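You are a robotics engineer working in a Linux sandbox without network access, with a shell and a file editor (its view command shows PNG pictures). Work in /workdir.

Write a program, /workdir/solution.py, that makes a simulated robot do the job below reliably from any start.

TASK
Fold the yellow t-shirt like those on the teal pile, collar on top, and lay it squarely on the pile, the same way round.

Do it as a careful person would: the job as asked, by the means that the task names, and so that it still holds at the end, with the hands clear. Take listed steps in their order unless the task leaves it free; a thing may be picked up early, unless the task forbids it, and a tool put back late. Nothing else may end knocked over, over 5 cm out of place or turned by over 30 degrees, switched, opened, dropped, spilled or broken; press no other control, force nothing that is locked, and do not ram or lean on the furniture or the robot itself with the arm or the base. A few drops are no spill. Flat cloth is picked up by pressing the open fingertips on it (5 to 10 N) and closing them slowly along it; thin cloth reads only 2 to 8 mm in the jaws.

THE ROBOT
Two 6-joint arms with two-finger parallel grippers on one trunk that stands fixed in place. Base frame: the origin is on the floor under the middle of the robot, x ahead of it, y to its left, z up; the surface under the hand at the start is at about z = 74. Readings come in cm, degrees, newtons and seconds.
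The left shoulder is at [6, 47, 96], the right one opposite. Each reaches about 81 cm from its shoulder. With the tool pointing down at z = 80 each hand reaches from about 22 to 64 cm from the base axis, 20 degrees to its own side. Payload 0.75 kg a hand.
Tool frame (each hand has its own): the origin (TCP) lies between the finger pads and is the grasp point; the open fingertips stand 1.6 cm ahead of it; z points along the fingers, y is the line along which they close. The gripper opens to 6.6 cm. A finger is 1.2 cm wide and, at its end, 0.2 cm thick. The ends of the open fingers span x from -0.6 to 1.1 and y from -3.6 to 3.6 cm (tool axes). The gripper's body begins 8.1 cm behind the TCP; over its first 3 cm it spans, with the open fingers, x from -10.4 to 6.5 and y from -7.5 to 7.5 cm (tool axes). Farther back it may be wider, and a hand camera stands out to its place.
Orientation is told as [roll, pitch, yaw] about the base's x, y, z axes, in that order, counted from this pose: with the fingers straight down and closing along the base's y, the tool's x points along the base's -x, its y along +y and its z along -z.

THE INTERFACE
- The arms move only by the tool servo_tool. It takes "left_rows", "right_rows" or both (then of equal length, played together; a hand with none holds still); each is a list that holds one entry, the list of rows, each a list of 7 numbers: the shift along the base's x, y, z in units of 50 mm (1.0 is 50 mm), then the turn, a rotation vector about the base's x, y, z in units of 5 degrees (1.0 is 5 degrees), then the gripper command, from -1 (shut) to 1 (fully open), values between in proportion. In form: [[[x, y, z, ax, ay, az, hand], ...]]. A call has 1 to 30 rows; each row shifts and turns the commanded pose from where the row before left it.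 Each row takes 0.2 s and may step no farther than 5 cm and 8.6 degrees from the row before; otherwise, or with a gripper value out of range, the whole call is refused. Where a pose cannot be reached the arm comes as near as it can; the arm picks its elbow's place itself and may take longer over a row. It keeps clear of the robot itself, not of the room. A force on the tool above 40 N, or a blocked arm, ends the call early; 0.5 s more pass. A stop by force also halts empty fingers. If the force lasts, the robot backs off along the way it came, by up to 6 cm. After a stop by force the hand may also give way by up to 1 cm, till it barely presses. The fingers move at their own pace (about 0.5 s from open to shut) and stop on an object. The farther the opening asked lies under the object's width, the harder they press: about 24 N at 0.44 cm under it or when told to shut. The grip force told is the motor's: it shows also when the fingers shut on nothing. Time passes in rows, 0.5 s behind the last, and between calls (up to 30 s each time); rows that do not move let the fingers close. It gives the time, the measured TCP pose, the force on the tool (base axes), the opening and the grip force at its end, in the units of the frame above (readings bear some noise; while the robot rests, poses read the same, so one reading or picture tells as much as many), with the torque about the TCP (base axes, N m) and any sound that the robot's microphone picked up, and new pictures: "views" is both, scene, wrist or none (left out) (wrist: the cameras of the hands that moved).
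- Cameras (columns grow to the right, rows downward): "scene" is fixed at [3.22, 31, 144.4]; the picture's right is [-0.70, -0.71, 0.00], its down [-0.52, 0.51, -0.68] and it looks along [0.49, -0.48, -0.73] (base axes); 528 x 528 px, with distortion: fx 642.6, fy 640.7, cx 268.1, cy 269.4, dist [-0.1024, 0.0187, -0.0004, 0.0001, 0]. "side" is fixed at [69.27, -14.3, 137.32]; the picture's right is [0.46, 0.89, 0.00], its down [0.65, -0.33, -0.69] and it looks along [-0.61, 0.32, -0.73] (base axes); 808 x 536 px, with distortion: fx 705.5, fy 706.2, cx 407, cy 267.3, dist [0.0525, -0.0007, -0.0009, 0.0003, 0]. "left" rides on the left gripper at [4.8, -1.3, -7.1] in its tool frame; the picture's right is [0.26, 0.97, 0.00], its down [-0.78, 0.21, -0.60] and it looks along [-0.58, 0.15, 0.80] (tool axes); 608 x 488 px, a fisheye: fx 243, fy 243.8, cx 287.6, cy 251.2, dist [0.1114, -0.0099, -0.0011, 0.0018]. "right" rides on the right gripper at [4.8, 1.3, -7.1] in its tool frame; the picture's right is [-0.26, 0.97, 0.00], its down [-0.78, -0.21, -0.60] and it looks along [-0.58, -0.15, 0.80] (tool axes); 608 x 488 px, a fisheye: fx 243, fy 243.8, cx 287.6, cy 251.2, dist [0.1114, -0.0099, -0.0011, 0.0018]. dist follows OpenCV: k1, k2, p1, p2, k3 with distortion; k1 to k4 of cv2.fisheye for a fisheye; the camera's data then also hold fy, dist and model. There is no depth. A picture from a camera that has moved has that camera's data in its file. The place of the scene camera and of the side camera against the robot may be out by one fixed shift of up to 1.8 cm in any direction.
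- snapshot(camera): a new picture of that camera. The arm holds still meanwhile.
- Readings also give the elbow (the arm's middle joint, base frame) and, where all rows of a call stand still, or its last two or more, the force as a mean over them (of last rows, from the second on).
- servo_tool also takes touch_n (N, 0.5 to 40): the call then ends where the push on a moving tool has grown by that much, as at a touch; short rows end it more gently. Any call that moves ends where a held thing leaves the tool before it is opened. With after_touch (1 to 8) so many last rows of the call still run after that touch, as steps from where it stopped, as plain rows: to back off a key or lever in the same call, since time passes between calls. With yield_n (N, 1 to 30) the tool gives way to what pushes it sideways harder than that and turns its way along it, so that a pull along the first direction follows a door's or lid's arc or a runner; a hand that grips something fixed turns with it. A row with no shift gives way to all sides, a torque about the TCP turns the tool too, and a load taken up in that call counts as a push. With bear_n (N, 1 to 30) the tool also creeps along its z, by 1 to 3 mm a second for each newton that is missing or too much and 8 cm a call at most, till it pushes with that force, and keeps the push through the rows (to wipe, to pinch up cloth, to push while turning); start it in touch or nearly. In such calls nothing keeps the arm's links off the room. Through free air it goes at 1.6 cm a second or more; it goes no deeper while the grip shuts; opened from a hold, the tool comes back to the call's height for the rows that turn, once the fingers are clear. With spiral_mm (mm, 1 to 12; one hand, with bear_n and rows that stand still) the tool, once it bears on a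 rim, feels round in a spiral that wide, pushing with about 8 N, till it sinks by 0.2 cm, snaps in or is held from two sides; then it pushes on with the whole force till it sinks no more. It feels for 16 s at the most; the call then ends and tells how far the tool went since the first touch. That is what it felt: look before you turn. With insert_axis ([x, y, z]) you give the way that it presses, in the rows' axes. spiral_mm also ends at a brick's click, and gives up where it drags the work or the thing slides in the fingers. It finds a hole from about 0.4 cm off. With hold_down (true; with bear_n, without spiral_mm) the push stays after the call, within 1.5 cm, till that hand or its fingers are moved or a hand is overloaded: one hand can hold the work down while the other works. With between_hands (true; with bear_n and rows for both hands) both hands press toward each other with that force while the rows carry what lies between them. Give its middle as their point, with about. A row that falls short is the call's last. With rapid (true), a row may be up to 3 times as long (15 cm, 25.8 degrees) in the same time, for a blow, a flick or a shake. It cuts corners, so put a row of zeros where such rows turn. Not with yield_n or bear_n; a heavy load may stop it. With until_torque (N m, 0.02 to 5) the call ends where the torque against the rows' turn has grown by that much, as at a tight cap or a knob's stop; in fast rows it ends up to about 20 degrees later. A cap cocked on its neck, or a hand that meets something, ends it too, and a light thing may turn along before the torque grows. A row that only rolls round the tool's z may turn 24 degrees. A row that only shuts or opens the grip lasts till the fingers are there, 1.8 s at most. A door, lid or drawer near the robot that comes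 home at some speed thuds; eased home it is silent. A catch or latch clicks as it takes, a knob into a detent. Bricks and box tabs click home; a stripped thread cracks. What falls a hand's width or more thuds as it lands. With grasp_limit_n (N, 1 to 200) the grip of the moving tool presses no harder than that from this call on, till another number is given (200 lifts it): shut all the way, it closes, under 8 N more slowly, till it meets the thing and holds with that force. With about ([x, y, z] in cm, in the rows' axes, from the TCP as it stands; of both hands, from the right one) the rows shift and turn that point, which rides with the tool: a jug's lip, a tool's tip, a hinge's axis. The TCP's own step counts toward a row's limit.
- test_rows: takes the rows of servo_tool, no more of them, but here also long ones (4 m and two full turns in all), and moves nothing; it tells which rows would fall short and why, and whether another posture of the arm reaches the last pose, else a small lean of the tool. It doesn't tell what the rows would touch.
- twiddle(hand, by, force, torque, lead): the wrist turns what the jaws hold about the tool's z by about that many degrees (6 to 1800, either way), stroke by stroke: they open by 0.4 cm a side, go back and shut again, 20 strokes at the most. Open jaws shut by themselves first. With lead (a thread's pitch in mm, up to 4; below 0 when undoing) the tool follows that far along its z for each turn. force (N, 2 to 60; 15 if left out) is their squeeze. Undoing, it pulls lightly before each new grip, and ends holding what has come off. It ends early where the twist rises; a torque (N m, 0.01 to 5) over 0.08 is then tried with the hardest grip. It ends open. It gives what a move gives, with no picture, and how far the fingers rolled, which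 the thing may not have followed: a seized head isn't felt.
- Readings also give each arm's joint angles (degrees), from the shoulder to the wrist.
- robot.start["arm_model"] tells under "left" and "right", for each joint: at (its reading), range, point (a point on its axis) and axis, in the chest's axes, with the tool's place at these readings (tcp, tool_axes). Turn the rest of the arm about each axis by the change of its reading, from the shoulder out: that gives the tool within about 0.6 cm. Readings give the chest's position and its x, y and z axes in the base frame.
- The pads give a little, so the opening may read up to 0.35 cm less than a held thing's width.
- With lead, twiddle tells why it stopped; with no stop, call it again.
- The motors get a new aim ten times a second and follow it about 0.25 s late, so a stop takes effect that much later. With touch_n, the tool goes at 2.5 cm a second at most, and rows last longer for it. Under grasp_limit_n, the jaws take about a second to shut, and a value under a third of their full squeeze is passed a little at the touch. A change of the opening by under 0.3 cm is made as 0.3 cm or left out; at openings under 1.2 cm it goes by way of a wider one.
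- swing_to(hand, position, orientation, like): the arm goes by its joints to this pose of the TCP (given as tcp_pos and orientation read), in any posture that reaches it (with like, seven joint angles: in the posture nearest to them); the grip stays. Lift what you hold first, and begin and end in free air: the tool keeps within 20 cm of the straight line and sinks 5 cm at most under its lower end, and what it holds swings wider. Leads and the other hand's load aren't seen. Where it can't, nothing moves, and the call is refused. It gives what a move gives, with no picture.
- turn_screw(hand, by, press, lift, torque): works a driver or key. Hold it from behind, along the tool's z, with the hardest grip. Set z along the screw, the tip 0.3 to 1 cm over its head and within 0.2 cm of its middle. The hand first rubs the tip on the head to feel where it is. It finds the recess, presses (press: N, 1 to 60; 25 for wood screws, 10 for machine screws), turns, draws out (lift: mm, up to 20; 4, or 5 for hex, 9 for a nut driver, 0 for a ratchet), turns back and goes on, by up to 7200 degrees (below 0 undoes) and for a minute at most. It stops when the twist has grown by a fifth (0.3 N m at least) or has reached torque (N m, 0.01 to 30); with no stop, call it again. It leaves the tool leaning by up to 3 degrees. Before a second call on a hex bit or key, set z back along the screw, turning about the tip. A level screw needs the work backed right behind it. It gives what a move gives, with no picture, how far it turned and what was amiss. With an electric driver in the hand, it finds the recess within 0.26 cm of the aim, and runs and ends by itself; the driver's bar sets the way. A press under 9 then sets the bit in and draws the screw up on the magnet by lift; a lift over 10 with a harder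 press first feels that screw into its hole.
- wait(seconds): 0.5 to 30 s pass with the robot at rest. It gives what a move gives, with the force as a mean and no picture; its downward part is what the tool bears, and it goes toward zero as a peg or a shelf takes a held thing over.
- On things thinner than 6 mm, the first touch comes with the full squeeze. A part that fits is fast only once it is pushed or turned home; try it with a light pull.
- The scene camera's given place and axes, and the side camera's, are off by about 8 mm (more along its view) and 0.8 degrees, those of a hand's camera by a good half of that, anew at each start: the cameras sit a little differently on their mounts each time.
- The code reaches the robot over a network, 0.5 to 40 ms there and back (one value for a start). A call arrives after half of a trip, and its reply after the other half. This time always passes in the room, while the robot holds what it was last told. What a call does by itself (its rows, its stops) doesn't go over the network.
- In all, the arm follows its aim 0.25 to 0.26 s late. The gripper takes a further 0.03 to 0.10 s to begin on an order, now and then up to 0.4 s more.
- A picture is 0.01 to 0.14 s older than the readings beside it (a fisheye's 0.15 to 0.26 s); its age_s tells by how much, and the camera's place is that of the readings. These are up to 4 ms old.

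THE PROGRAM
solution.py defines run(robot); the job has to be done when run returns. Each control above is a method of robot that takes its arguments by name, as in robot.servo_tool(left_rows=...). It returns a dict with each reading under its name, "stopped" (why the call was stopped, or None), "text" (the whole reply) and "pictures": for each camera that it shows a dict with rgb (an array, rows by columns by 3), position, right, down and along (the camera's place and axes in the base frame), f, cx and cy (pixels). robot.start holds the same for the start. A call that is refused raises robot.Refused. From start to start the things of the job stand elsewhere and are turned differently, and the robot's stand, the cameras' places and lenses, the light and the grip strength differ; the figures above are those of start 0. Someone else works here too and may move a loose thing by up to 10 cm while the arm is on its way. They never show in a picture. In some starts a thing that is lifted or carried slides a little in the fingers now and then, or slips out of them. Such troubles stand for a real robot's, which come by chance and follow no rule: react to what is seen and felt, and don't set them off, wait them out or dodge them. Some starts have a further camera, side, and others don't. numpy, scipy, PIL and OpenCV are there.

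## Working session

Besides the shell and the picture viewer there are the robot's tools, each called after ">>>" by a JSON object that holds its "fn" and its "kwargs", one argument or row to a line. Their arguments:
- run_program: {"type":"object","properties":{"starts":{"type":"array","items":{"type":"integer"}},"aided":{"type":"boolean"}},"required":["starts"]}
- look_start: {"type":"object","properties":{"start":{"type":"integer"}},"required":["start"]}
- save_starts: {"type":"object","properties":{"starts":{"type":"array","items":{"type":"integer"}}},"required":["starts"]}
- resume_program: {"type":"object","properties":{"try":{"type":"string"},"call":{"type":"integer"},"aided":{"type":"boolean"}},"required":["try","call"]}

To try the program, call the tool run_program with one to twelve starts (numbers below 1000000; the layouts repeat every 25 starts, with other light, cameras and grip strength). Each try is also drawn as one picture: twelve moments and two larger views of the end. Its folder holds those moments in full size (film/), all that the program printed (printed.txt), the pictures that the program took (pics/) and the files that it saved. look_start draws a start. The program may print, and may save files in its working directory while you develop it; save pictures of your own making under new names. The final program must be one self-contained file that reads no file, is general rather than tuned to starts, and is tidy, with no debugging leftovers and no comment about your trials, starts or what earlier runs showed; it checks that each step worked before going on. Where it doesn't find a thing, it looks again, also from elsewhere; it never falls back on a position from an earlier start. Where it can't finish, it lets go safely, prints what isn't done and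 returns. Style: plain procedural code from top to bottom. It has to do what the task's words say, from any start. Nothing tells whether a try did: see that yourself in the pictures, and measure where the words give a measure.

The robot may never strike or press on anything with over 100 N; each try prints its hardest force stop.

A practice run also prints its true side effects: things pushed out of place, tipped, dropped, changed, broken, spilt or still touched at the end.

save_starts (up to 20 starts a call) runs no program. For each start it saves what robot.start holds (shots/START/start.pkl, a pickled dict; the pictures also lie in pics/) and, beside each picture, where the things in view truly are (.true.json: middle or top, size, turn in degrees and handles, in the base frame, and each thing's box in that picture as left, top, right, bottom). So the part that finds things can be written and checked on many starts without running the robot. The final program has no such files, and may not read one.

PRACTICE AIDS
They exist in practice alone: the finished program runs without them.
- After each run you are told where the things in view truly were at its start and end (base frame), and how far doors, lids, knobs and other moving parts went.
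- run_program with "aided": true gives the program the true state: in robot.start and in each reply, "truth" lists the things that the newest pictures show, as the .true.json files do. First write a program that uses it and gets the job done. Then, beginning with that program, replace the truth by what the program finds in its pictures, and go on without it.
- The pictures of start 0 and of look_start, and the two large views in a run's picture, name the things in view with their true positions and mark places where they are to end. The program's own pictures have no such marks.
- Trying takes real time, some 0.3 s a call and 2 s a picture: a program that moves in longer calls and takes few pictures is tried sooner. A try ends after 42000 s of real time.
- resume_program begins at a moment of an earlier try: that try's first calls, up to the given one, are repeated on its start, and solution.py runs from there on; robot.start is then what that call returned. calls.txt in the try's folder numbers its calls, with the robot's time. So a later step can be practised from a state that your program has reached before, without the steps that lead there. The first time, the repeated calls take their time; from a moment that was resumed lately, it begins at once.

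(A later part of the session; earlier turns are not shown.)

```bash
cd /workdir && cat src/c_fold.py
```

```text
# ---------------------------------------------------------------- folded garments

PILE_TOP = TABLE + 4.2
PILE_EDGE = PILE_TOP - 1.4     # the height at which the top shirt is widest
PACKET_EDGE = 1.0              # and that of the folded yellow shirt above what it lies on


def rectangle(size):
    return np.array([[1, 1], [1, -1], [-1, -1], [-1, 1]]) * np.asarray(size) / 2


def collar_shape(size):
    """The outline of a folded shirt with its collar ahead."""
    half = size * np.array([[-0.5, 0.43], [-0.455, 0.5], [0.41, 0.5], [0.5, 0.25], [0.455, 0.125]])
    return np.r_[half, half[::-1] * [1, -1]]


def fit_box(points, grain, shape, frame, size):
    """The frame and size, near the given ones, at which an outline fits edge points, and how badly it does."""
    def misses(numbers):
        return beyond(shape(numbers[3:]), to_frame(numbers, points)) / grain

    numbers = robust_fit(misses, np.r_[frame, size], np.array([4, 4, 8, 2, 2]))
    return {'frame': numbers[:3], 'size': numbers[3:], 'miss': np.log1p(misses(numbers) ** 2).mean()}


def look_over(rig, spot):
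    """Views of a spot from three sides, by the right hand."""
    lift_hands(rig)
    move(rig, {'left': [REST['left']]})
    views = []
    for heading in (0, -70, -130):
        x, y = spot - 3 * direction(heading)
        views += look_from(rig, {'right': np.array([max(x, 30), y, 98, heading, -5, 0, FULL_OPENING])})
    return views


def locate_pile(rig, spot):
    """The frame, towards the collar, and the size of the teal pile near a spot."""
    for _ in range(4):
        views = look_over(rig, spot)
        patch = patch_of(rig, views, 'teal', PILE_EDGE)
        if patch is None:
            spot = np.array([spot[0], max(spot[1] - 15, -60)])
            continue
        middle, size, angle = cv2.minAreaRect(patch.astype(np.float32))
        if np.linalg.norm(middle - spot) < 6:
            angle = (angle + 90 * (size[0] < size[1]) + 90) % 180 - 90
            points, grain = edge_points(rig, views, 'teal', PILE_EDGE)
            fits = [fit_box(points, grain, collar_shape, [*middle, angle + flip], sorted(size)[::-1]) for flip in (0, 180)]
            pile = min(fits, key=lambda fit: fit['miss'])
            if pile['miss'] < 1.5:
                return {**pile, 'size': pile['size'] + 1}
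        spot = np.array(middle)
    raise RuntimeError('the teal pile was not found')


# ---------------------------------------------------------------- handling cloth

HAND_ON = {1: 'left', -1: 'right'}
REST = mirrored(36, 23, 95, 0, 0)
CLEAR = 87.0                   # fingertips this high pass over everything on the table
NEAREST = 22.0                 # fingertips on the table keep this far ahead, or the hand meets the robot's stand
TUNE = dict(hem_tilt=30, hem_heading=45, hem_depth={1: 2.2, -1: 1.5}, hem_fold=1.0, hem_push=1.0, hem_end=0, hem_follow=1.4, hem_land=1.4,
            cuff_depth=2.6, cuff_fold=1.2, cuff_push=2.5, cuff_share=0.6, cuff_down=0.5,
            heading=45, inset=2.3, down=3.2, opening=4.3, end=120, push=3.0, over=2.0, low=2.5, work_x=23.5, hem_along=1.0,
            spread=0.5, peel=8, skew=0.5, corner=45, corner_inset=2.4, corner_down=2.4, corner_opening=4.6, climb=6, low_end=1.8, corner_depth=3.1, corner_push=2, corner_way=125, lag=1.2, overturn=0.05)


def lift_hands(rig):
    low = {hand: [changed(rig[hand]['place'], z=CLEAR)] for hand in HANDS if rig[hand]['place'][2] < CLEAR - 2}
    if low:
        move(rig, low)


def rest(rig):
    """Take each hand back to its own side, from where both can go anywhere without crossing."""
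    lift_hands(rig)
    move(rig, {hand: [place] for hand, place in REST.items()})


def look_over_shirt(rig):
    rest(rig)
    return [view for spot in ((30, 15, 97, 0, -3), (50, 12, 97, -10, 8)) for view in look_from(rig, mirrored(*spot))]


def relocate(rig, shirt):
    """Look at the shirt, wherever it now lies, and bring its frame and fold lines up to date."""
    for _ in range(3):
        views = look_over_shirt(rig)
        fits = [locate_shirt(rig, views, shirt, shirt['frame'])]
        patch = patch_of(rig, views, 'yellow', CLOTH)
        if fits[0]['miss'] > 3 and patch is not None:
            outline, angles = folded_outline(shirt['half'], shirt['folds']), shirt['frame'][2] + np.arange(-45, 46, 5)
            fits.append(locate_shirt(rig, views, shirt, rough_frame(patch, outline, angles)))
        best = min(fits, key=lambda fit: fit['miss'])
        if best['miss'] < 8:
            shirt.update(best)
            return views
    raise RuntimeError('the shirt has lost its shape')


def press_down(rig, places, force):
    """Set the fingertips on the cloth and bear on it, allowing for the way that they creep outward then."""
    creep = {hand: 0.06 * force * direction(bearing(place[:2] - rig[hand]['points'][1, :2]))
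             for hand, place in places.items()}
    for rises, pace in (((6, 2), 4), ((0.2,), 1)):
        move(rig, {hand: [place + np.r_[-creep[hand], rise, 0, 0, 0, 0] for rise in rises]
                   for hand, place in places.items()}, pace)
    rows = {hand: np.array([[0] * 6 + [grip_command(place[6])]] * 5) for hand, place in places.items()}
    play(rig, rows, bear_n=force, insert_axis=[0, 0, -1])


def holding(rig, hand):
    return rig['now'][hand + '_opening'] > 0.12


def pinch(rig, places, points):
    """Press the open fingers on the cloth, shut them while each hand slides to its point, and lift."""
    press_down(rig, places, 7)
    rows = {hand: np.array([[*(points[hand] - place[:2]) / 30, 0, 0, 0, 0, grip_command(opening)]
                            for opening in np.linspace(place[6], 0, 7)[1:]] + [[0] * 6 + [-1]])
            for hand, place in places.items()}
    done = play(rig, rows, bear_n=7, insert_axis=[0, 0, -1])
    if done < 7:
        play(rig, {hand: r[done:] for hand, r in rows.items()}, bear_n=7, insert_axis=[0, 0, -1])
    for hand, place in places.items():
        rig[hand]['place'] = np.r_[fingertips(rig, hand), place[3:6], 0]
    follow(rig, {hand: [changed(rig[hand]['place'], x=max(points[hand][0], NEAREST + 0.5), z=place[2] + 3.3)]
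                 for hand, place in places.items()}, 1.8)


def make_grip(point, edges, heading, lean, opening, outer, height=CLOTH, follow=(0, 0)):
    """How to pinch: at a point, which lies inside edges given as (bearing outward, distance).

    The finger on the outer side (1 for left of the heading, -1 for right, 0 for both) does the closing.
    """
    return {'point': point, 'edges': edges, 'heading': heading, 'lean': lean, 'opening': opening, 'outer': outer,
            'height': height, 'follow': np.array(follow), 'deeper': 0}


def grip_place(rig, hand, grip):
    opening = grip['opening'] + grip['deeper']
    middle = grip['point'] + grip['outer'] * opening / 2 * direction(grip['heading'] + 90)
    return lean_to_reach(rig, hand, [*middle, grip['height'], grip['heading'], grip['lean'], 0, opening])


def place_above(rig, hand, grip):
    """A place over a grip from which the hand's camera sees it."""
    x, y, _, heading, lean = grip_place(rig, hand, grip)[:5]
    x, y = [x, y] - 0.16 * max(0, lean - 10) * direction(heading)
    return np.array([x, y, max(CLEAR + 2, grip['height'] + 12), heading, lean, 0, FULL_OPENING])


def take_hold(rig, grips, outline):
    """Look closely at each grip's edges and pinch there; a hand that comes up empty tries farther in.

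    Gives False, with nothing touched, if the cloth no longer lies within its outline.
    """
    empty = dict(grips)
    for attempt, deeper in enumerate((0, 0.4, 0.8, 0.4, 1.2)):
        views = look_from(rig, {hand: place_above(rig, hand, grip) for hand, grip in empty.items()})
        height = np.mean([grip['height'] for grip in empty.values()]) + 0.1
        if attempt == 0 and not lies_as_seen(rig, views, 'yellow', outline, height):
            return False
        for view, grip in zip(views, empty.values()):
            for angle, distance in grip['edges']:
                edge = edge_near(rig, [view], grip['point'] + distance * direction(angle), direction(angle), height)
                grip['point'] = edge - (distance + deeper) * direction(angle)
            grip['deeper'] = deeper
        pinch(rig, {hand: grip_place(rig, hand, grip) for hand, grip in empty.items()},
              {hand: grip['point'] + grip['follow'] for hand, grip in empty.items()})
        empty = {hand: grip for hand, grip in grips.items() if not holding(rig, hand)}
        if not empty:
            return True
    raise RuntimeError('the cloth could not be picked up')


def let_go(rig, pushes):
    """Open the fingers while each hand pushes on, which unrolls what it held, and lift it away."""
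    paths = {}
    for hand, push in pushes.items():
        place, push = rig[hand]['place'], np.r_[push, np.zeros(5)]
        paths[hand] = [changed(place + share * push, opening=opening) for share, opening in ((0.3, 1.3), (0.7, 2.6))]
        paths[hand] += [changed(place + push, opening=2.6), changed(place + push, opening=2.6, z=CLEAR)]
    if follow(rig, paths, 3) < 4:
        for hand in pushes:
            opened = changed(rig[hand]['place'], opening=2.6)
            follow(rig, {hand: [opened, opened, changed(opened, z=CLEAR), REST[hand]]}, 3)


def lay_down(rig):
    """Lower whatever the hands hold, where they are, and let it go."""
    places = {hand: rig[hand]['place'] for hand in HANDS if rig[hand]['place'][6] == 0 and holding(rig, hand)}
    if places:
        follow(rig, {hand: [changed(place, z=min(place[2], PILE_TOP + 2))] for hand, place in places.items()}, 2)
        let_go(rig, {hand: np.zeros(2) for hand in places})


def turn_over(rig, paths, pushes):
    """Carry the held cloth along the paths and let it go there. Gives whether that was done.

    If it slips from a hand on the first half of the way, the other hand lays it back; later, that goes on alone.
    """
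    starts = {hand: changed(rig[hand]['place'], z=CLOTH + 1.5) for hand in paths}
    done = follow(rig, {hand: path[:-2] for hand, path in paths.items()}, 2.5)
    if done < 4 and not all(holding(rig, hand) for hand in paths):
        move(rig, {hand: [*path[:done][::-1], starts[hand]] for hand, path in paths.items()}, 2)
        let_go(rig, {hand: -push for hand, push in pushes.items()})
        return False
    for _ in range(3):
        done += follow(rig, {hand: path[done:] for hand, path in paths.items()}, 1.5)
        if done == len(paths['left']):
            let_go(rig, pushes)
            return True
    raise RuntimeError('an arm was stopped while it carried the cloth')


def leading_spots(shirt, goal):
    """For each hand a spot on the shirt, at the edge that leads on the way to a frame, and a heading."""
    ahead, aside = to_frame(shirt['frame'], to_table(goal, [24, 0])) - [24, 0]
    shoulders = {side: [39, side * 5.5] if side in shirt['folds'] else [36.5, side * 15] for side in HAND_ON}
    hips = {side: [8, side * (5.5 if side in shirt['folds'] else 10)] for side in HAND_ON}
    if abs(ahead) > abs(aside):
        return {HAND_ON[side]: (spot, -side * 40) for side, spot in (shoulders if ahead > 0 else hips).items()}
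    side = int(np.sign(aside))
    return {HAND_ON[-side]: (hips[side], side * 85), HAND_ON[side]: (shoulders[side], -side * 25)}


def slide_shirt(rig, shirt, goal):
    """Draw the shirt over the table to a new frame, with two shut hands pressed on it."""
    frame, spots = shirt['frame'], leading_spots(shirt, goal)
    starts = {}
    for hand, (spot, heading) in spots.items():
        ends = [lean_to_reach(rig, hand, [*to_table(f, spot), CLOTH, heading, 0, 0, 0]) for f in (frame, goal)]
        starts[hand] = changed(ends[0], lean=max(end[4] for end in ends))
    rest(rig)
    move(rig, {hand: [changed(start, z=CLEAR)] for hand, start in starts.items()})
    press_down(rig, starts, 4)
    ways = {hand: to_table(goal, spots[hand][0]) - fingertips(rig, hand)[:2] for hand in starts}
    count = min(int(max(map(np.linalg.norm, ways.values())) / 1.2) + 2, 30)
    rows = {hand: np.array([[*(way + 0.4 * way / np.linalg.norm(way)) / count / 5, 0, 0, 0, 0, -1]] * count)
            for hand, way in ways.items()}
    play(rig, rows, bear_n=4, insert_axis=[0, 0, -1])
    settle(rig, starts)
    shirt['frame'] = np.array(goal, float)


# ---------------------------------------------------------------- the side folds

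HEM_REACH = 4.3                # the hem's middle lies this far from the side being folded, for the far arm to reach
CHEST = 31.0                   # along the shirt, where the sleeves come to lie
HAND_ROOM = 3.5                # the left cuff is drawn in by this much, as furniture may stand right beside it


def working_frame(shirt, side, pile):
    """Where the shirt should lie for both hands to reach a side, clear of the pile and of things on the left."""
    frame, half = shirt['frame'], shirt['half']
    angle = frame[2] - np.clip(frame[2], -4, 4)
    goal = np.array([TUNE['work_x'] + max(0, side * half[HEM, 1] * direction(angle)[1]), -side * HEM_REACH, angle])
    if 1 not in shirt['folds']:
        goal[1] -= max(0, to_table(goal, half[CUFF_HIGH])[1] - shirt['leftmost'] + HAND_ROOM * (side > 0))
    outline = folded_outline(half, shirt['folds'])
    while beyond(rectangle(pile['size']), to_frame(pile['frame'], to_table(goal, outline))).min() < 1.5:
        goal[1] += 0.25
    return goal


def bring_in_reach(rig, shirt, side, pile):
    """Slide the shirt, if need be, sideways and then lengthwise until a side can be folded."""
    for attempt in range(6):
        relocate(rig, shirt)
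        frame, goal = shirt['frame'], working_frame(shirt, side, pile)
        shifts = to_table(goal, [[0, 0], [CHEST, 0]]) - to_table(frame, [[0, 0], [CHEST, 0]])
        room = side < 0 or to_table(frame, shirt['half'][CUFF_HIGH])[1] < shirt['leftmost'] - HAND_ROOM + 1
        between = side * frame[1] < -0.5 and -side * to_table(frame, [CHEST, 0])[1] < 7.5
        ahead = goal[0] - frame[0]
        if not room or not between and np.abs(shifts[:, 1]).max() > 1.5:
            goal[0] = frame[0] + np.clip(ahead, *0.4 * abs(shifts[:, 1].mean()) * np.array([-1, 1]))
        elif not -1.5 < ahead < (0.9 if attempt < 2 else 2):
            goal = np.r_[to_table(frame, [ahead + 0.3, 0]), frame[2]]
        else:
            return
        slide_shirt(rig, shirt, goal)
    raise RuntimeError('the shirt could not be drawn within reach')


def side_grips(rig, shirt, side):
    """The grips at the cuff, for the hand on that side, and at the hem's corner, for the other."""
    frame, half, mirror = shirt['frame'], shirt['half'], np.array([1, side])
    heading, depth = frame[2] + side * bearing(half[CUFF_HIGH] - half[CUFF_LOW]), TUNE['cuff_depth']
    point = to_table(frame, [1 - TUNE['cuff_share'], TUNE['cuff_share']] @ half[[CUFF_LOW, CUFF_HIGH]] * mirror) - depth * direction(heading + side * 90)
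    cuff = make_grip(point, [(heading + side * 90, depth)], heading, 20 * (side > 0), depth + 1, side)
    depth = TUNE['hem_depth'][side]
    point = to_table(frame, [TUNE['hem_along'], side * (half[HEM, 1] - depth)])
    point += max(0, NEAREST - point[0]) * direction(frame[2])
    for heading in -side * np.arange(TUNE['hem_heading'], 66, 2):
        opening = min((depth + 0.7) / direction(heading - frame[2])[0], FULL_OPENING)
        hem = make_grip(point, [(frame[2] + side * 90, depth)], heading, -25, opening, side, follow=TUNE['hem_follow'] * direction(frame[2]))
        if grip_place(rig, HAND_ON[-side], hem)[4] > -30:
            break
    return {HAND_ON[side]: cuff, HAND_ON[-side]: hem}


def side_paths(rig, shirt, side, grips, edge):
    """The arcs on which the hands turn a side over a line that lies at a distance from the shirt's middle."""
    frame, paths = shirt['frame'], {}
    for hand, grip in grips.items():
        start = rig[hand]['place'][3:6]
        if hand == HAND_ON[side]:
            slack, ahead, height, swing = TUNE['cuff_fold'], -TUNE['cuff_down'], 1.6 + 0.7 * len(shirt['folds']), 0.8
            end = np.array([2 * frame[2] - start[0], 8, 0])
        else:
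            slack, ahead, height, swing = TUNE['hem_fold'], TUNE['hem_land'], 1.5, 1.0
            end = np.array([0, -12, side * TUNE['hem_tilt']])
        along, across = to_frame(frame, grip['point'])
        radius = side * across - edge - slack - 0.9 * grip['deeper']
        paths[hand] = []
        for angle in (50, 70, 90, 110, 130, 150, 165, 180):
            inward, up = radius * (direction(angle) * [-1, 1] + [1, 0])
            x, y = to_table(frame, [along + ahead, across - side * inward])
            pose = start + (end - start) * min((angle - 30) / 120, 1)
            paths[hand].append(np.array([max(x, NEAREST), y, CLOTH + height + swing * up, *pose, 0]))
    return paths


def fold_side(rig, shirt, side, pile):
    """Turn one side of the shirt, with its sleeve, over onto the back."""
    edge = pile['size'][1] / 2
    for _ in range(4):
        bring_in_reach(rig, shirt, side, pile)
        grips, inward = side_grips(rig, shirt, side), direction(shirt['frame'][2] - side * 90)
        pushes = {HAND_ON[side]: TUNE['cuff_push'] * inward, HAND_ON[-side]: TUNE['hem_push'] * inward}
        rest(rig)
        if take_hold(rig, grips, shirt['outline']) and turn_over(rig, side_paths(rig, shirt, side, grips, edge), pushes):
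            shirt['folds'][side] = np.full(3, edge - 0.3)
            return
    raise RuntimeError(f'the {HAND_ON[side]} side could not be folded in')


def fold_sides(rig, shirt, pile):
    """Fold both sides in, first the one that is in reach, which leaves a strip."""
    first = -1 if shirt['frame'][1] > 0.5 else 1
    for side in (first, -first):
        fold_side(rig, shirt, side, pile)


# ---------------------------------------------------------------- the fold in half

def shoulder_grips(shirt):
    """The grips that take each shoulder together with the side folded onto it."""
    frame, half, grips = shirt['frame'], shirt['half'], {}
    for hand, side in SIDE.items():
        across = shirt['folds'][side][2] - TUNE['inset']
        along = np.interp(across, half[[COLLAR, SHOULDER], 1], half[[COLLAR, SHOULDER], 0]) - TUNE['down']
        edges = [(frame[2], TUNE['down']), (frame[2] + side * 90, TUNE['inset']), (frame[2], TUNE['down'])]
        grips[hand] = make_grip(to_table(frame, [along, side * across]), edges, frame[2] - side * TUNE['heading'], 35,
                                TUNE['opening'], side, CLOTH + 0.2)
    return grips


def peeling_paths(frame, grips):
    """The low paths on which the hands bring the shoulders to the hem, turning as the cloth does."""
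    paths = {}
    for hand, side in SIDE.items():
        along, across = to_frame(frame, grips[hand]['point']) + [0, side * TUNE['spread']]
        landing = max(0, NEAREST - frame[0]) + TUNE['over'] + grips[hand]['deeper']
        stations = ((along - 0.5, 3.3, 45), (along - 3, 5.5, 45), (along - 8, 8, 65), (along - 20, 8, 90),
                    (landing + 9, 7, 120), (landing + 3.5, 5, 120), (landing, 2.5, 120))
        paths[hand] = [np.array([*to_table(frame, [ahead, across]), CLOTH + up, frame[2] - side * heading, 35, 0, 0])
                       for ahead, up, heading in stations]
    return paths


def fold_in_half(rig, shirt):
    """Take the strip by its shoulders and peel the chest over onto the lower half, which brings the collar on top."""
    for _ in range(4):
        relocate(rig, shirt)
        frame, grips = shirt['frame'], shoulder_grips(shirt)
        pushes = {hand: TUNE['push'] * direction(frame[2] + side * 165) for hand, side in SIDE.items()}
        if take_hold(rig, grips, shirt['outline']) and turn_over(rig, peeling_paths(frame, grips), pushes):
            return
    raise RuntimeError('the shirt could not be folded in half')
```

```bash
cd /workdir && cat src/d_pile.py
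```

```text
# ---------------------------------------------------------------- the folded shirt

WAITING = np.array([53.5, 3.0, 50.0])       # the frame in which the folded shirt waits for the pile
MEETING = np.array([39.0, -23.0, 29.0])     # and one for the pile, at which both hands can draw the shirt onto it


def locate_packet(rig, views, level, guess):
    """The box of the folded yellow shirt, which lies on a level and is turned about as a guessed box is."""
    patch = patch_of(rig, views, 'yellow', level + PACKET_EDGE)
    if patch is None:
        return None
    points, grain = edge_points(rig, views, 'yellow', level + PACKET_EDGE)
    angle = guess['frame'][2] + (cv2.minAreaRect(patch.astype(np.float32))[2] - guess['frame'][2] + 45) % 90 - 45
    fits = [fit_box(points, grain, rectangle, [*patch.mean(axis=0), a], guess['size']) for a in (guess['frame'][2], angle)]
    return min(fits, key=lambda fit: fit['miss'])


def look_at_packet(rig, guess):
    """The box of the folded shirt on the table, as both hands see it."""
    x, y = guess['frame'][:2]
    for height in (97, 104, 104):
        rest(rig)
        views = [view for ahead, heading in ((-8, 0), (4, -25)) for view in look_from(rig, {
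            hand: np.array([np.clip(x + ahead, 30, 58), y + side * 13, height, side * heading, 0, 0, FULL_OPENING])
            for hand, side in SIDE.items()})]
        packet = locate_packet(rig, views, TABLE, guess)
        if packet and np.linalg.norm(packet['frame'][:2] - [x, y]) < 8:
            return packet
        x, y = packet['frame'][:2] if packet else (44, 0)
    raise RuntimeError('the folded shirt was not found')


def press_and_draw(rig, paths):
    """Press shut fingers on the cloth and draw it along over the table."""
    move(rig, {hand: [changed(path[0], z=CLEAR)] for hand, path in paths.items()})
    press_down(rig, {hand: path[0] for hand, path in paths.items()}, 4)
    settle(rig, paths)
    follow(rig, {hand: [changed(place, z=rig[hand]['place'][2]) for place in path[1:]] for hand, path in paths.items()},
           2.0, bear_n=4, insert_axis=[0, 0, -1])
    settle(rig, paths)
    lift_hands(rig)


def turn_round(rig, packet):
    """Turn and shift the folded shirt to its waiting place, with a hand pressed on either side of its middle."""
    for _ in range(3):
        frames = np.linspace(packet['frame'], WAITING, 20)
        middle = frames[:, 2].mean()
        spot = 8.2 * direction(np.clip(82 - middle, -33, 33))
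        poses = {'left': [-35, 0, 0], 'right': [35, 10, 10]}
        press_and_draw(rig, {hand: [np.r_[to_table(frame, side * spot), CLOTH + 0.6, poses[hand], 0]
                                    + [0, 0, 0, frame[2] - middle, 0, 0, 0] for frame in frames]
                             for hand, side in SIDE.items()})
        packet = look_at_packet(rig, {**packet, 'frame': WAITING})
        if is_near(packet['frame'], WAITING, 4, 15):
            return packet
    raise RuntimeError('the folded shirt could not be turned round')


def is_near(frame, goal, distance, angle):
    return np.hypot(np.linalg.norm(frame[:2] - goal[:2]) / distance, (frame[2] - goal[2]) / angle) < 1


# ---------------------------------------------------------------- sliding the pile

GYRATION = 8.2                 # mean distance of the pile's underside from its middle
STAND = 19.0                   # the robot's stand ends here
RIGHTMOST = -62.0              # the pile's middle is pushed no farther to the right


def arc_frames(start, way, length, angle, shares):
    """The pile's frames at shares of an arc on which it turns by an angle, pushed square to one of its sides."""
    chord = length * shares * np.sinc(shares * angle / 360) * direction(start[2] + way + shares * angle / 2)
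    return start + np.array([*chord, shares * angle]).T


def arc_towards(start, goal):
    """The way, length and angle of the arc that ends nearest to a frame."""
    angle, offset = goal[2] - start[2], goal[:2] - start[:2]
    way = 90 * round((bearing(offset) - start[2] - angle / 2) / 90)
    return (way + 90) % 360 - 90, offset @ direction(start[2] + way + angle / 2) / np.sinc(angle / 360) + 0.01, angle


def make_stroke(start, arc, size):
    """The path of the two open fingers that push the pile along an arc. Its strain is 1 at the end of the side."""
    way, length, angle = arc
    depth, width = size[::-1] / 2 if way % 180 else size / 2 + [1.5 * (way == 180), 0]
    offset = -GYRATION ** 2 * np.radians(angle) / length
    frames = arc_frames(start, *arc, np.linspace(0, 1, int(length / 2 + abs(angle) / 6) + 2))
    headings = frames[:, 2] + way
    aside = np.clip(offset, 4.7 - width, width - 4.7)
    tips = frames[:, :2] + (aside * direction(headings + 90) - (depth - 0.1) * direction(headings)).T
    return {'frames': frames, 'tips': np.r_[[tips[0] - 3 * direction(headings[0])], tips],
            'headings': np.r_[headings[0], headings], 'length': length + abs(angle) / 6,
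            'strain': abs(offset) / (width - 2.5)}


def stroke_cost(rig, stroke, size, obstacle):
    """How long and how doubtful a stroke is: strained, near the stand or an obstacle, far out or hard to reach."""
    frames, tips = stroke['frames'], stroke['tips']
    nearest = frames[:, 0] - np.abs(direction(frames[:, 2])).T @ size / 2
    margins = [nearest.min() - min(STAND + 1, nearest[0] - 1.5), tips[:, 0].min() - STAND - 8.3,
               frames[:, 1].min() - min(RIGHTMOST, frames[0, 1] - 2), 5 * (1 - stroke['strain']),
               57 - np.linalg.norm(tips - rig['right']['points'][1, :2], axis=1).max()]
    if obstacle:
        rim = np.r_[rectangle(size), (rectangle(size) + np.roll(rectangle(size), 1, axis=0)) / 2]
        fingers = [tips + side * 3.5 * direction(stroke['headings'] + 90).T for side in (1, -1)]
        points = np.concatenate(fingers + [to_table(frame, rim) for frame in frames])
        margins.append(beyond(rectangle(obstacle['size']), to_frame(obstacle['frame'], points)).min() - 1)
    doubt = np.interp(margins, [-100, 0, 2], [10000, 12, 0]).sum()
    return 25 + stroke['length'] + 15 * stroke['strain'] ** 2 + doubt


def next_stroke(rig, pile, goal, leeway, obstacle):
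    """The first stroke of the best way found, in up to three strokes, to bring the pile within a leeway of a goal."""
    chance, ways = np.random.default_rng(0), []
    for detours in [0] * 100 + [1, 2, 2] * 6000:
        arcs = [(90 * chance.integers(-1, 3), length, min(7 * length, 70) * chance.uniform(-1, 1))
                for length in chance.triangular(1.5, 3, 30, detours)]
        frames = [pile['frame']]
        for arc in arcs:
            frames.append(arc_frames(frames[-1], *arc, 1))
        arcs.append(arc_towards(frames[-1], goal + chance.normal(0, 0.3, 3) * leeway))
        miss = np.linalg.norm((arc_frames(frames[-1], *arcs[-1], 1) - goal) / leeway)
        if miss < 0.8:
            strokes = [make_stroke(frame, arc, pile['size']) for frame, arc in zip(frames, arcs)]
            cost = sum(stroke_cost(rig, stroke, pile['size'], obstacle) for stroke in strokes)
            ways.append((cost + 100 * miss ** 2, strokes[0]))
    return min(ways, key=lambda way: way[0])[1]


def push_along(rig, stroke, pile):
    """Push the pile by its lowest shirt with the right hand, back first where the wrist would not turn so far.

    Before the first touch it makes sure that the pile lies as seen, and notes that as its home.
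    """
    twists = stroke['headings'] - bearing((stroke['tips'] - rig['right']['points'][1, :2]).T)
    about = 180 * np.sign(twists[0]) if np.abs(twists).max() > 155 else 0
    path = [np.array([*tip, TABLE + 1.1, heading - about, -20 if about else 20, 0, FULL_OPENING])
            for tip, heading in zip(stroke['tips'], stroke['headings'])]
    after = path[-1] - np.r_[2 * direction(stroke['headings'][-1]), np.zeros(5)]
    if 'home' not in pile:
        views = look_from(rig, {'right': changed(path[0], z=CLEAR + 2)})
        if not lies_as_seen(rig, views, 'teal', to_table(pile['frame'], rectangle(pile['size'] - 1)), PILE_EDGE):
            return
        pile['home'] = pile['frame']
    move(rig, {'right': [changed(path[0], z=CLEAR + 2), changed(path[0], z=PILE_TOP)]})
    follow(rig, {'right': [*path, path[-1], after, changed(after, z=CLEAR + 2)]}, 2.0)
    pile['frame'] = stroke['frames'][-1]


def look_at_load(rig, guess):
    """The box of the folded shirt on the pile."""
    for aside in (0, -12, 12):
        load = locate_packet(rig, look_over(rig, guess['frame'][:2] + [0, aside]), PILE_TOP, guess)
        if load:
            return load
    raise RuntimeError('the folded shirt was not seen on the pile')


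def look_at_pile(rig, pile):
    """Bring the pile's frame up to date; once the yellow shirt covers the pile, by way of that."""
    if 'load' in pile:
        frame = look_at_load(rig, pile)['frame'] - [0, 0, pile['load'][2]]
        pile['frame'] = np.r_[to_table(frame, -pile['load'][:2]), frame[2]]
    else:
        frame = locate_pile(rig, pile['frame'][:2])['frame']
        pile['frame'] = np.r_[frame[:2], pile['frame'][2] + (frame[2] - pile['frame'][2] + 90) % 180 - 90]


def slide_pile(rig, pile, goal, leeway, obstacle=None):
    """Push the pile, with a look after each stroke, until it is within a leeway (cm, degrees) of a goal."""
    for count in range(9):
        if is_near(pile['frame'], goal, *np.multiply(leeway, 1 + 0.1 * count)):
            return
        push_along(rig, next_stroke(rig, pile, goal, np.r_[leeway[0], leeway], obstacle), pile)
        look_at_pile(rig, pile)
    raise RuntimeError('the pile could not be slid to its place')


# ---------------------------------------------------------------- onto the pile

TOLERANCE = 2.5                # on a neatly folded shirt's size and edges


def fold_corner_grips(packet, pile):
    """The grips at both ends of the fold, on the table or on the pile."""
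    frame, grips = packet['frame'], {}
    for hand, side in SIDE.items():
        inset, down = TUNE['corner_inset'], TUNE['corner_down']
        point = to_table(frame, [down - packet['size'][0] / 2, side * (packet['size'][1] / 2 - inset)])
        edges = [(frame[2] + 180, down), (frame[2] + side * 90, inset), (frame[2] + side * 135, TUNE['corner_depth'])]
        on_pile = beyond(rectangle(pile['size']), to_frame(pile['frame'], point[None]))[0] < 1
        grips[hand] = make_grip(point, edges, frame[2] - 90 - side * 45, 15 * (side > 0), TUNE['corner_opening'], -1,
                                (PILE_TOP if on_pile else TABLE) + 0.7)
    return grips


def drawing_paths(rig, packet, pile, grips):
    """The paths on which the hands draw the fold up over the pile; a thin grip has more slack to make up for."""
    frame, paths = pile['frame'] + [0, 0, TUNE['overturn'] * (pile['frame'][2] - packet['frame'][2])], {}
    distance = np.linalg.norm(packet['frame'][:2] - frame[:2])
    for hand, side in SIDE.items():
        held = to_frame(packet['frame'], grips[hand]['point']) + [0, side * 0.5]
        pose = grips[hand]['heading'] + frame[2] - packet['frame'][2], grips[hand]['lean'], 0
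        lag = TUNE['lag'] + np.interp(rig['now'][hand + '_opening'], [0.16, 0.22, 0.35], [1.6, 0.6, 0])
        stations = [station for station in ((26, 1.5), (22, TUNE['climb'] - 1), (15, TUNE['climb']), (8, TUNE['climb'])) if station[0] < distance + 2]
        paths[hand] = [np.array([*to_table(frame, held + [ahead, 0]), PILE_TOP + up, *pose, 0])
                       for ahead, up in [*stations, (3 - lag, TUNE['low_end'] + 1.2), (-lag, TUNE['low_end'])]]
    return paths


def draw_onto_pile(rig, packet, pile):
    """Take the folded shirt by the ends of its fold and draw it up onto the pile, anew if it slips. Gives its box."""
    for _ in range(4):
        grips = fold_corner_grips(packet, pile)
        rest(rig)
        if take_hold(rig, grips, to_table(packet['frame'], rectangle(packet['size']))):
            paths = drawing_paths(rig, packet, pile, grips)
            if follow(rig, paths, 2.0) >= len(paths['left']) - 1:
                let_go(rig, {hand: TUNE['corner_push'] * direction(pile['frame'][2] + side * TUNE['corner_way'])
                             for hand, side in SIDE.items()})
                return look_at_load(rig, {**packet, 'frame': pile['frame']})
            lay_down(rig)
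        packet = look_at_packet(rig, packet)
    raise RuntimeError('the folded shirt could not be drawn onto the pile')


def report(load, pile):
    """Say how the folded shirt lies on the pile, and whether that is neat."""
    corners = to_frame(pile['frame'], to_table(load['frame'], rectangle(load['size'])))
    edges = np.abs(np.r_[corners.max(axis=0), -corners.min(axis=0)] - np.tile(pile['size'] / 2, 2)).max()
    sizes = np.abs(load['size'] - pile['size']).max()
    print('The shirt is folded to {:.1f} x {:.1f} cm and lies on the pile,'.format(*load['size']),
          f'turned by {pile["load"][2]:.0f} degrees, its edges within {edges:.1f} cm of the pile\'s.')
    if max(edges, sizes) > TOLERANCE:
        print(f'Not done: its size and edges are not all within {TOLERANCE} cm of those of the pile.')


# ---------------------------------------------------------------- the job

def fold_onto_pile(rig, pile):
    shirt, views = survey(rig)
    patch = patch_of(rig, views, 'teal', PILE_EDGE)
    pile.update(locate_pile(rig, REST['right'][:2] if patch is None else patch.mean(axis=0)))
    fold_sides(rig, shirt, pile)
    fold_in_half(rig, shirt)
    guess = {'frame': np.r_[to_table(shirt['frame'], [9, 0]), shirt['frame'][2] + 180], 'size': pile['size']}
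    packet = turn_round(rig, look_at_packet(rig, guess))
    look_at_pile(rig, pile)
    slide_pile(rig, pile, MEETING, (2.8, 13), packet)
    load = draw_onto_pile(rig, packet, pile)
    pile['load'] = np.r_[to_frame(pile['frame'], load['frame'][:2]), load['frame'][2] - pile['frame'][2]]
    report(load, pile)


def put_pile_back(rig, pile):
    """Slide the pile home, stopping just short of the robot's stand, and take the hands away."""
    if 'home' in pile:
        nearest = pile['home'][0] - np.abs(direction(pile['home'][2])) @ pile['size'] / 2
        slide_pile(rig, pile, pile['home'] + [np.clip(STAND + 1 - nearest, 0, 1.5), 0, 0], (1.9, 10))
    rest(rig)


def run(robot):
    rig = {'robot': robot, 'now': robot.start, **{hand: make_arm(robot.start, hand) for hand in HANDS}}
    pile = {}
    for step, aim in ((fold_onto_pile, 'folding the shirt onto the pile'), (put_pile_back, 'putting the pile back')):
        try:
            step(rig, pile)
        except (RuntimeError, robot.Refused) as trouble:
            print(f'Not done: {aim}, since {trouble}.')
            lay_down(rig)
            follow(rig, {hand: [changed(rig[hand]['place'], z=REST[hand][2]), REST[hand]] for hand in HANDS}, 3)
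```

```bash
cd /workdir && cat dev/hooks.py && cat dev/e20.py && cat dev/e21.py && cat dev/e17.py && cat dev/rep.sh && cat dev/stages.py && ls runs | tail -30
```

```text
# ======== DEV HOOKS ========
import os, time, pickle, glob, sys
np.set_printoptions(precision=2, suppress=True, linewidth=200)
T0 = time.time(); CALLS = [0]
def variant(): return int(os.getcwd().split('start')[-1].split('_')[0])
def log(*a):
    with open('log.txt', 'a') as f: print(*a, file=f)
class Spy:
    def __init__(s, robot): s.r = robot; s.start = robot.start; s.Refused = robot.Refused; s.truth = robot.start.get('truth')
    def __getattr__(s, n):
        f = getattr(s.r, n)
        def g(**k):
            CALLS[0] += 1; r = f(**k)
            if r.get('pictures') and r.get('truth'): s.truth = r['truth']
            return r
        return g
_play = play; _follow = follow
def tell(rig, hands, o=''):
    r = rig['now']
    for h in hands:
        pl = rig[h]['place']
        log(f"#{CALLS[0]} t={r['time']:.1f} real={time.time()-T0:.0f} {h[0]} {np.round(pl,1)} d={np.round(fingertips(rig,h)-pl[:3],1)} F={r[h+'_ft_force']} o={r[h+'_opening']} g={r[h+'_grip_force']} {o}")
def play(rig, rows, **o):
    n = _play(rig, rows, **o); r = rig['now']
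    if o: tell(rig, rows, 'bear')
    odd = [l for l in r['text'].split('\n') if not l.startswith(('time', 'left_', 'right_', 'chest', 'truth')) and 'allow a turn' not in l]
    if odd or r['stopped']: log('   TEXT', CALLS[0], n, r['stopped'], ' / '.join(odd)[:260])
    return n
def follow(rig, paths, pace, **o):
    n = _follow(rig, paths, pace, **o); tell(rig, paths); return n
def save(rig, name, **extra):
    pickle.dump(dict(rig={k: v for k, v in rig.items() if k != 'robot'}, call=CALLS[0], **extra), open(name + '.pkl', 'wb')); log('SAVED', name, 'call', CALLS[0])
def restore(robot, folder, name):
    d = pickle.load(open(f'/workdir/runs/{folder}/{name}.pkl', 'rb')); rig = d['rig']; rig['robot'] = Spy(robot); CALLS[0] = d['call']; return rig, d
def watch(rig, tag=''):
    r = rig['robot'].snapshot(camera='scene')
    for t in r.get('truth') or []:
        if 'yellow' in t['name']: log('  truth', tag, CALLS[0], {k: v for k, v in t.items() if k not in ('box', 'name', 'corners')})
    log('  teal', [(t['centre'][:2], (t['yaw'] + 180) % 180 - 90) for t in r.get('truth') or [] if 'teal' in t['name']])
def top_view(rig, views, name, z=CLOTH, xr=(12, 75), yr=(-62, 42), s=10, polys=()):
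    xs = xr[1] - (np.arange(int((xr[1]-xr[0])*s))+.5)/s; ys = yr[1] - (np.arange(int((yr[1]-yr[0])*s))+.5)/s
    G = np.stack(np.meshgrid(xs, ys, [z], indexing='ij'), -1)[:, :, 0]; acc = np.zeros(G.shape); W = np.zeros(G.shape[:2]) + 1e-30
    for v in views:
        px = pixels_of(rig, v, G); o = camera_pose(rig, v)[0]; d = np.linalg.norm(G - o, axis=2)
        ok = cv2.erode(cv2.morphologyEx((v['yellow'] | v['wood'] | v['teal']).astype(np.uint8), cv2.MORPH_CLOSE, np.ones((7, 7), np.uint8)), np.ones((5, 5), np.uint8))
        w = (cv2.remap(ok, px, None, cv2.INTER_NEAREST) + 1e-9) * ((o[2]-z) / d / d * 20) ** 12
        acc += w[..., None] * cv2.remap(np.ascontiguousarray(v['picture']['rgb']), px, None, cv2.INTER_CUBIC); W += w
    im = np.ascontiguousarray((acc / W[..., None]).clip(0, 255).astype(np.uint8)[..., ::-1])
    for x in range(int(np.ceil(xr[0]/10))*10, int(xr[1])+1, 10):
        for y in range(int(np.ceil(yr[0]/10))*10, int(yr[1])+1, 10): cv2.drawMarker(im, (int((yr[1]-y)*s), int((xr[1]-x)*s)), (255, 0, 0), 0, 7)
        cv2.putText(im, str(x), (2, int((xr[1]-x)*s)), 0, .45, (255, 0, 0), 1)
    for y in range(int(np.ceil(yr[0]/10))*10, int(yr[1])+1, 10): cv2.putText(im, str(y), (int((yr[1]-y)*s), 12), 0, .45, (255, 0, 0), 1)
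    for P in polys: cv2.polylines(im, [np.round(np.c_[(yr[1]-P[:, 1])*s, (xr[1]-P[:, 0])*s]).astype(np.int32)], True, (0, 0, 255), 1)
    cv2.imwrite(name + '.png', im); return im
import json
def runno(): return int(os.getcwd().split('/')[-1].split('_')[0])
def true_pile():
    for cam in ('scene', 'right', 'side'):
        try: t = json.load(open(f'/workdir/shots/{variant() % 25}/pics/000_{cam}.true.json'))['things']
        except FileNotFoundError: continue
        for a in t:
            if 'teal' in a['name'] and a['centre'][2] > 76: return np.array([*a['centre'][:2], (a['yaw'] + 180) % 180 - 90])
COUNT = {}
def nth(name):
    COUNT[name] = COUNT.get(name, 0) + 1; return f'{name}{COUNT[name]}'
_relocate = relocate; _pinch = pinch; _locate_packet = locate_packet; _locate_pile = locate_pile; _slide = slide_shirt
_locate_shirt = locate_shirt; _lies = lies_as_seen; _push = push_along; _survey = survey; _run = run
def locate_shirt(*a):
    r = _locate_shirt(*a); log('fit miss', round(r['miss'], 1), 'length', round(r['half'][6, 0], 1)); return r
def lies_as_seen(rig, views, colour, outline, height):
    points, grain = edge_points(rig, views, colour, height); near = grain < 0.22
    ok = _lies(rig, views, colour, outline, height); log('LIES', colour, ok, near.sum(), np.percentile(np.abs(beyond(outline, points[near])), [50, 60, 80]) if near.any() else ''); return ok
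_edge = edge_near
def edge_near(rig, views, point, outward, height):
    e = _edge(rig, views, point, outward, height); log('  edge', views[0]['hand'][0], round(bearing(outward)), round((e - point) @ outward, 1)); return e
def push_along(rig, stroke, pile):
    log('STROKE', stroke['frames'][0], stroke['frames'][-1], round(stroke['strain'], 2), stroke['tips'][0], round(stroke['headings'][0])); _push(rig, stroke, pile)
def relocate(rig, shirt):
    views = _relocate(rig, shirt); name = nth('top%d_' % len(shirt['folds']))
    top_view(rig, views, name, xr=(14, 70), yr=(-20, 18) if len(shirt['folds']) == 2 else (-34, 34), s=12, z=CLOTH + .2 * len(shirt['folds']), polys=[shirt['outline']])
    log('FIT', name, shirt['frame'], shirt['folds']); save(rig, name, shirt=shirt, views=views, pile=dict(PILE)); return views
def pinch(rig, places, points):
    _pinch(rig, places, points); log('HELD', {h: (rig['now'][h + '_opening'], np.round(points[h], 1).tolist()) for h in places})
def peek(rig, tag, hands=()):
    for cam in ('side', 'scene', *hands):
        try: im = rig['robot'].snapshot(camera=cam)['pictures'][cam]['rgb']
        except rig['robot'].Refused: continue
        cv2.imwrite(f'peek_{tag}_{cam}.jpg', np.ascontiguousarray(im[..., ::-1]))
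_let_go = let_go
def let_go(rig, pushes):
    if 'home' in PILEREF.get('p', {}): watch(rig, 'held')
    _let_go(rig, pushes)
PILEREF = {}
_fop = fold_onto_pile
def fold_onto_pile(rig, pile):
    PILEREF['p'] = pile; _fop(rig, pile)
def slide_shirt(rig, shirt, goal):
    log('SLIDE', shirt['frame'], goal); _slide(rig, shirt, goal)
PILE = {}
def locate_pile(rig, spot):
    p = _locate_pile(rig, spot); PILE.update(p); log('PILE', p, 'true', true_pile()); watch(rig); return p
def locate_packet(rig, views, level, guess):
    p = _locate_packet(rig, views, level, guess); name = nth('packet' if level == TABLE else 'end')
    if p is None: log('PACKET none'); return p
    c = np.round(p['frame'][:2]); first = name == 'end1'
    log('PACKET', name, p, *(['rel', to_frame(PILE['frame'], p['frame'][:2]), round(p['frame'][2] - PILE['frame'][2], 1)] if first else []))
    top_view(rig, views, name, xr=(c[0] - 18, c[0] + 18), yr=(c[1] - 18, c[1] + 18), s=12, z=level + PACKET_EDGE, polys=[to_table(PILE['frame'], rectangle([22.9, 18.9]))] if first else [to_table(p['frame'], rectangle(p['size']))])
    save(rig, name, views=views, packet=p, pile=dict(PILE), shirt=SHIRT); watch(rig, name); return p
SHIRT = {}
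def survey(rig):
    shirt, views = _survey(rig); SHIRT.update(shirt); log('calib', shirt['frame']); return SHIRT, views
V = {}
def run(robot):
    import builtins
    TUNE.update(V.get(variant(), {}))
    globals()['print'] = lambda *a, **k: builtins.print(*a, **k) if k else (builtins.print(*a), log('TROUBLE', *a))
    _run(Spy(robot))
V = {111: dict(cuff_depth=2.1), 113: dict(cuff_depth=2.1, hem_depth={1: 1.6, -1: 1.4}), 114: dict(cuff_depth=2.1), 116: dict(cuff_push=3.2), 123: dict(cuff_push=3.2, hem_depth={1: 1.6, -1: 1.4}), 102: dict(cuff_depth=2.1, cuff_push=3.0)}
CASE = {106: ([39.88, -22.66, 34.12], [22.75, 18.62]), 116: ([39.36, -22.76, 32.64], [23.19, 18.98])}
def run(robot):
    s = variant(); rig, d = restore(robot, f'031_start{s}', 'packet2'); rig['now'] = robot.wait(seconds=0.5)
    pile = {'frame': np.array(CASE[s][0]), 'size': np.array(CASE[s][1])}; PILE.update(pile); packet = d['packet']
    rig['left']['place'] = REST['left']; rig['right']['place'] = np.r_[pile['frame'][:2] - 3 * direction(-130), 98, -130, -5, 0, 6.6]
    grips = fold_corner_grips(packet, pile); rest(rig)
    take_hold(rig, grips, to_table(packet['frame'], rectangle(packet['size'])))
    paths = drawing_paths(rig, packet, pile, grips)
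    fine = {h: np.concatenate([np.linspace(a, b, 3)[1:] for a, b in zip([rig[h]['place']] + p, p)]) for h, p in paths.items()}
    for i in range(len(fine['left'])):
        follow(rig, {h: [p[i]] for h, p in fine.items()}, 2.0)
        for cam in ('side', 'scene', 'right'):
            try: r = robot.snapshot(camera=cam)
            except robot.Refused: continue
            cv2.imwrite(f'peek_{i:02d}_{cam}.jpg', np.ascontiguousarray(r['pictures'][cam]['rgb'][..., ::-1]))
            t = [(t['centre'][:2], (t['yaw'] + 180) % 180 - 90) for t in r.get('truth') or [] if 'teal' in t['name']]
            if t: log('STEP', i, cam, to_frame(pile['frame'], fine['left'][i][:2]), round(fine['left'][i][2] - PILE_TOP, 1), t)

#!/bin/bash
# rep.sh run starts... : short log + montages /tmp/strips.png /tmp/packets.png
cd /workdir; r=$1; shift
for s in "$@"; do echo "== $s $(grep -E '^HELD' runs/${r}_start$s/log.txt | sed -E "s/, \[[^]]*\]\)//g; s/HELD |'|\(|eft|ight|: //g" | tr '\n' ' ')"; grep -E "TROUBLE Not|PACKET (packet1|end1)|stopped in|out of reach|leant" runs/${r}_start$s/log.txt | sed -E "s/array|np.float64|'|[{}()]//g; s/(miss: [0-9]\.[0-9]{2})[0-9]*/\1/; s/ +/ /g" | cut -c1-150 | uniq | head -9; done
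python3 - "$r" "$@" <<'PY'
import sys, cv2, numpy as np, glob
r=sys.argv[1]; S=sys.argv[2:]; n=len(S); w=min(1600//n,330)
def row(name,h):
    out=[]
    for s in S:
        f=sorted(glob.glob(f'runs/{r}_start{s}/{name}'))
        im=cv2.imread(f[0 if 'top2' in name else -1]) if f else None
        im=np.zeros((h,w,3),np.uint8) if im is None else cv2.resize(im[24:630,24:432] if 'top2' in name else im[18:-18,18:-18],(w,h),interpolation=cv2.INTER_AREA)
        cv2.putText(im,s,(3,h-6),0,.6,(0,0,255),2); out.append(im)
    return np.hstack(out)
cv2.imwrite('/tmp/rep.png',np.vstack([row('top2_*.png',int(w*606/408)),row('packet*.png',w),row('end*.png',w)]))
PY
import sys, cv2, numpy as np, glob, pickle
r=sys.argv[1]; S=sys.argv[2:]; cols=[]; w=min(1760//len(S),300)
for s in S:
    out=[]; d=f'runs/{r}_start{s}/'
    P=sorted(glob.glob(d+'packet*.pkl')); E=sorted(glob.glob(d+'end*.pkl'))
    for f in [P[0] if P else None, P[-1] if P else None, E[0] if E else None]:
        if f is None: out.append(np.zeros((w,w,3),np.uint8)); continue
        fr=pickle.load(open(f,'rb'))['packet']['frame']; c=np.round(fr[:2]); im=cv2.imread(f[:-3]+'png')
        cen=(216-(fr[1]-c[1])*12,216-(fr[0]-c[0])*12)
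        M=cv2.getRotationMatrix2D(cen,-fr[2],w/(27*12)); M[:,2]+=np.array([w/2,w/2])-cen
        o=cv2.warpAffine(im,M,(w,w),flags=cv2.INTER_CUBIC); cv2.line(o,(w//2,0),(w//2,w//3),(255,0,0),1); cv2.putText(o,s,(3,w-6),0,.5,(0,0,255),2); out.append(o)
    cols.append(np.vstack(out))
cv2.imwrite('/tmp/m.png',np.hstack(cols))
029_start110
029_start117
029_start119
029_start121
029_start124
030_start129
030_start154
030_start179
030_start204
030_start229
030_start254
030_start279
030_start304
030_start329
030_start354
030_start379
030_start404
031_start100
031_start102
031_start105
031_start106
031_start107
031_start108
031_start109
031_start111
031_start113
031_start114
031_start116
031_start123
032_start106
```

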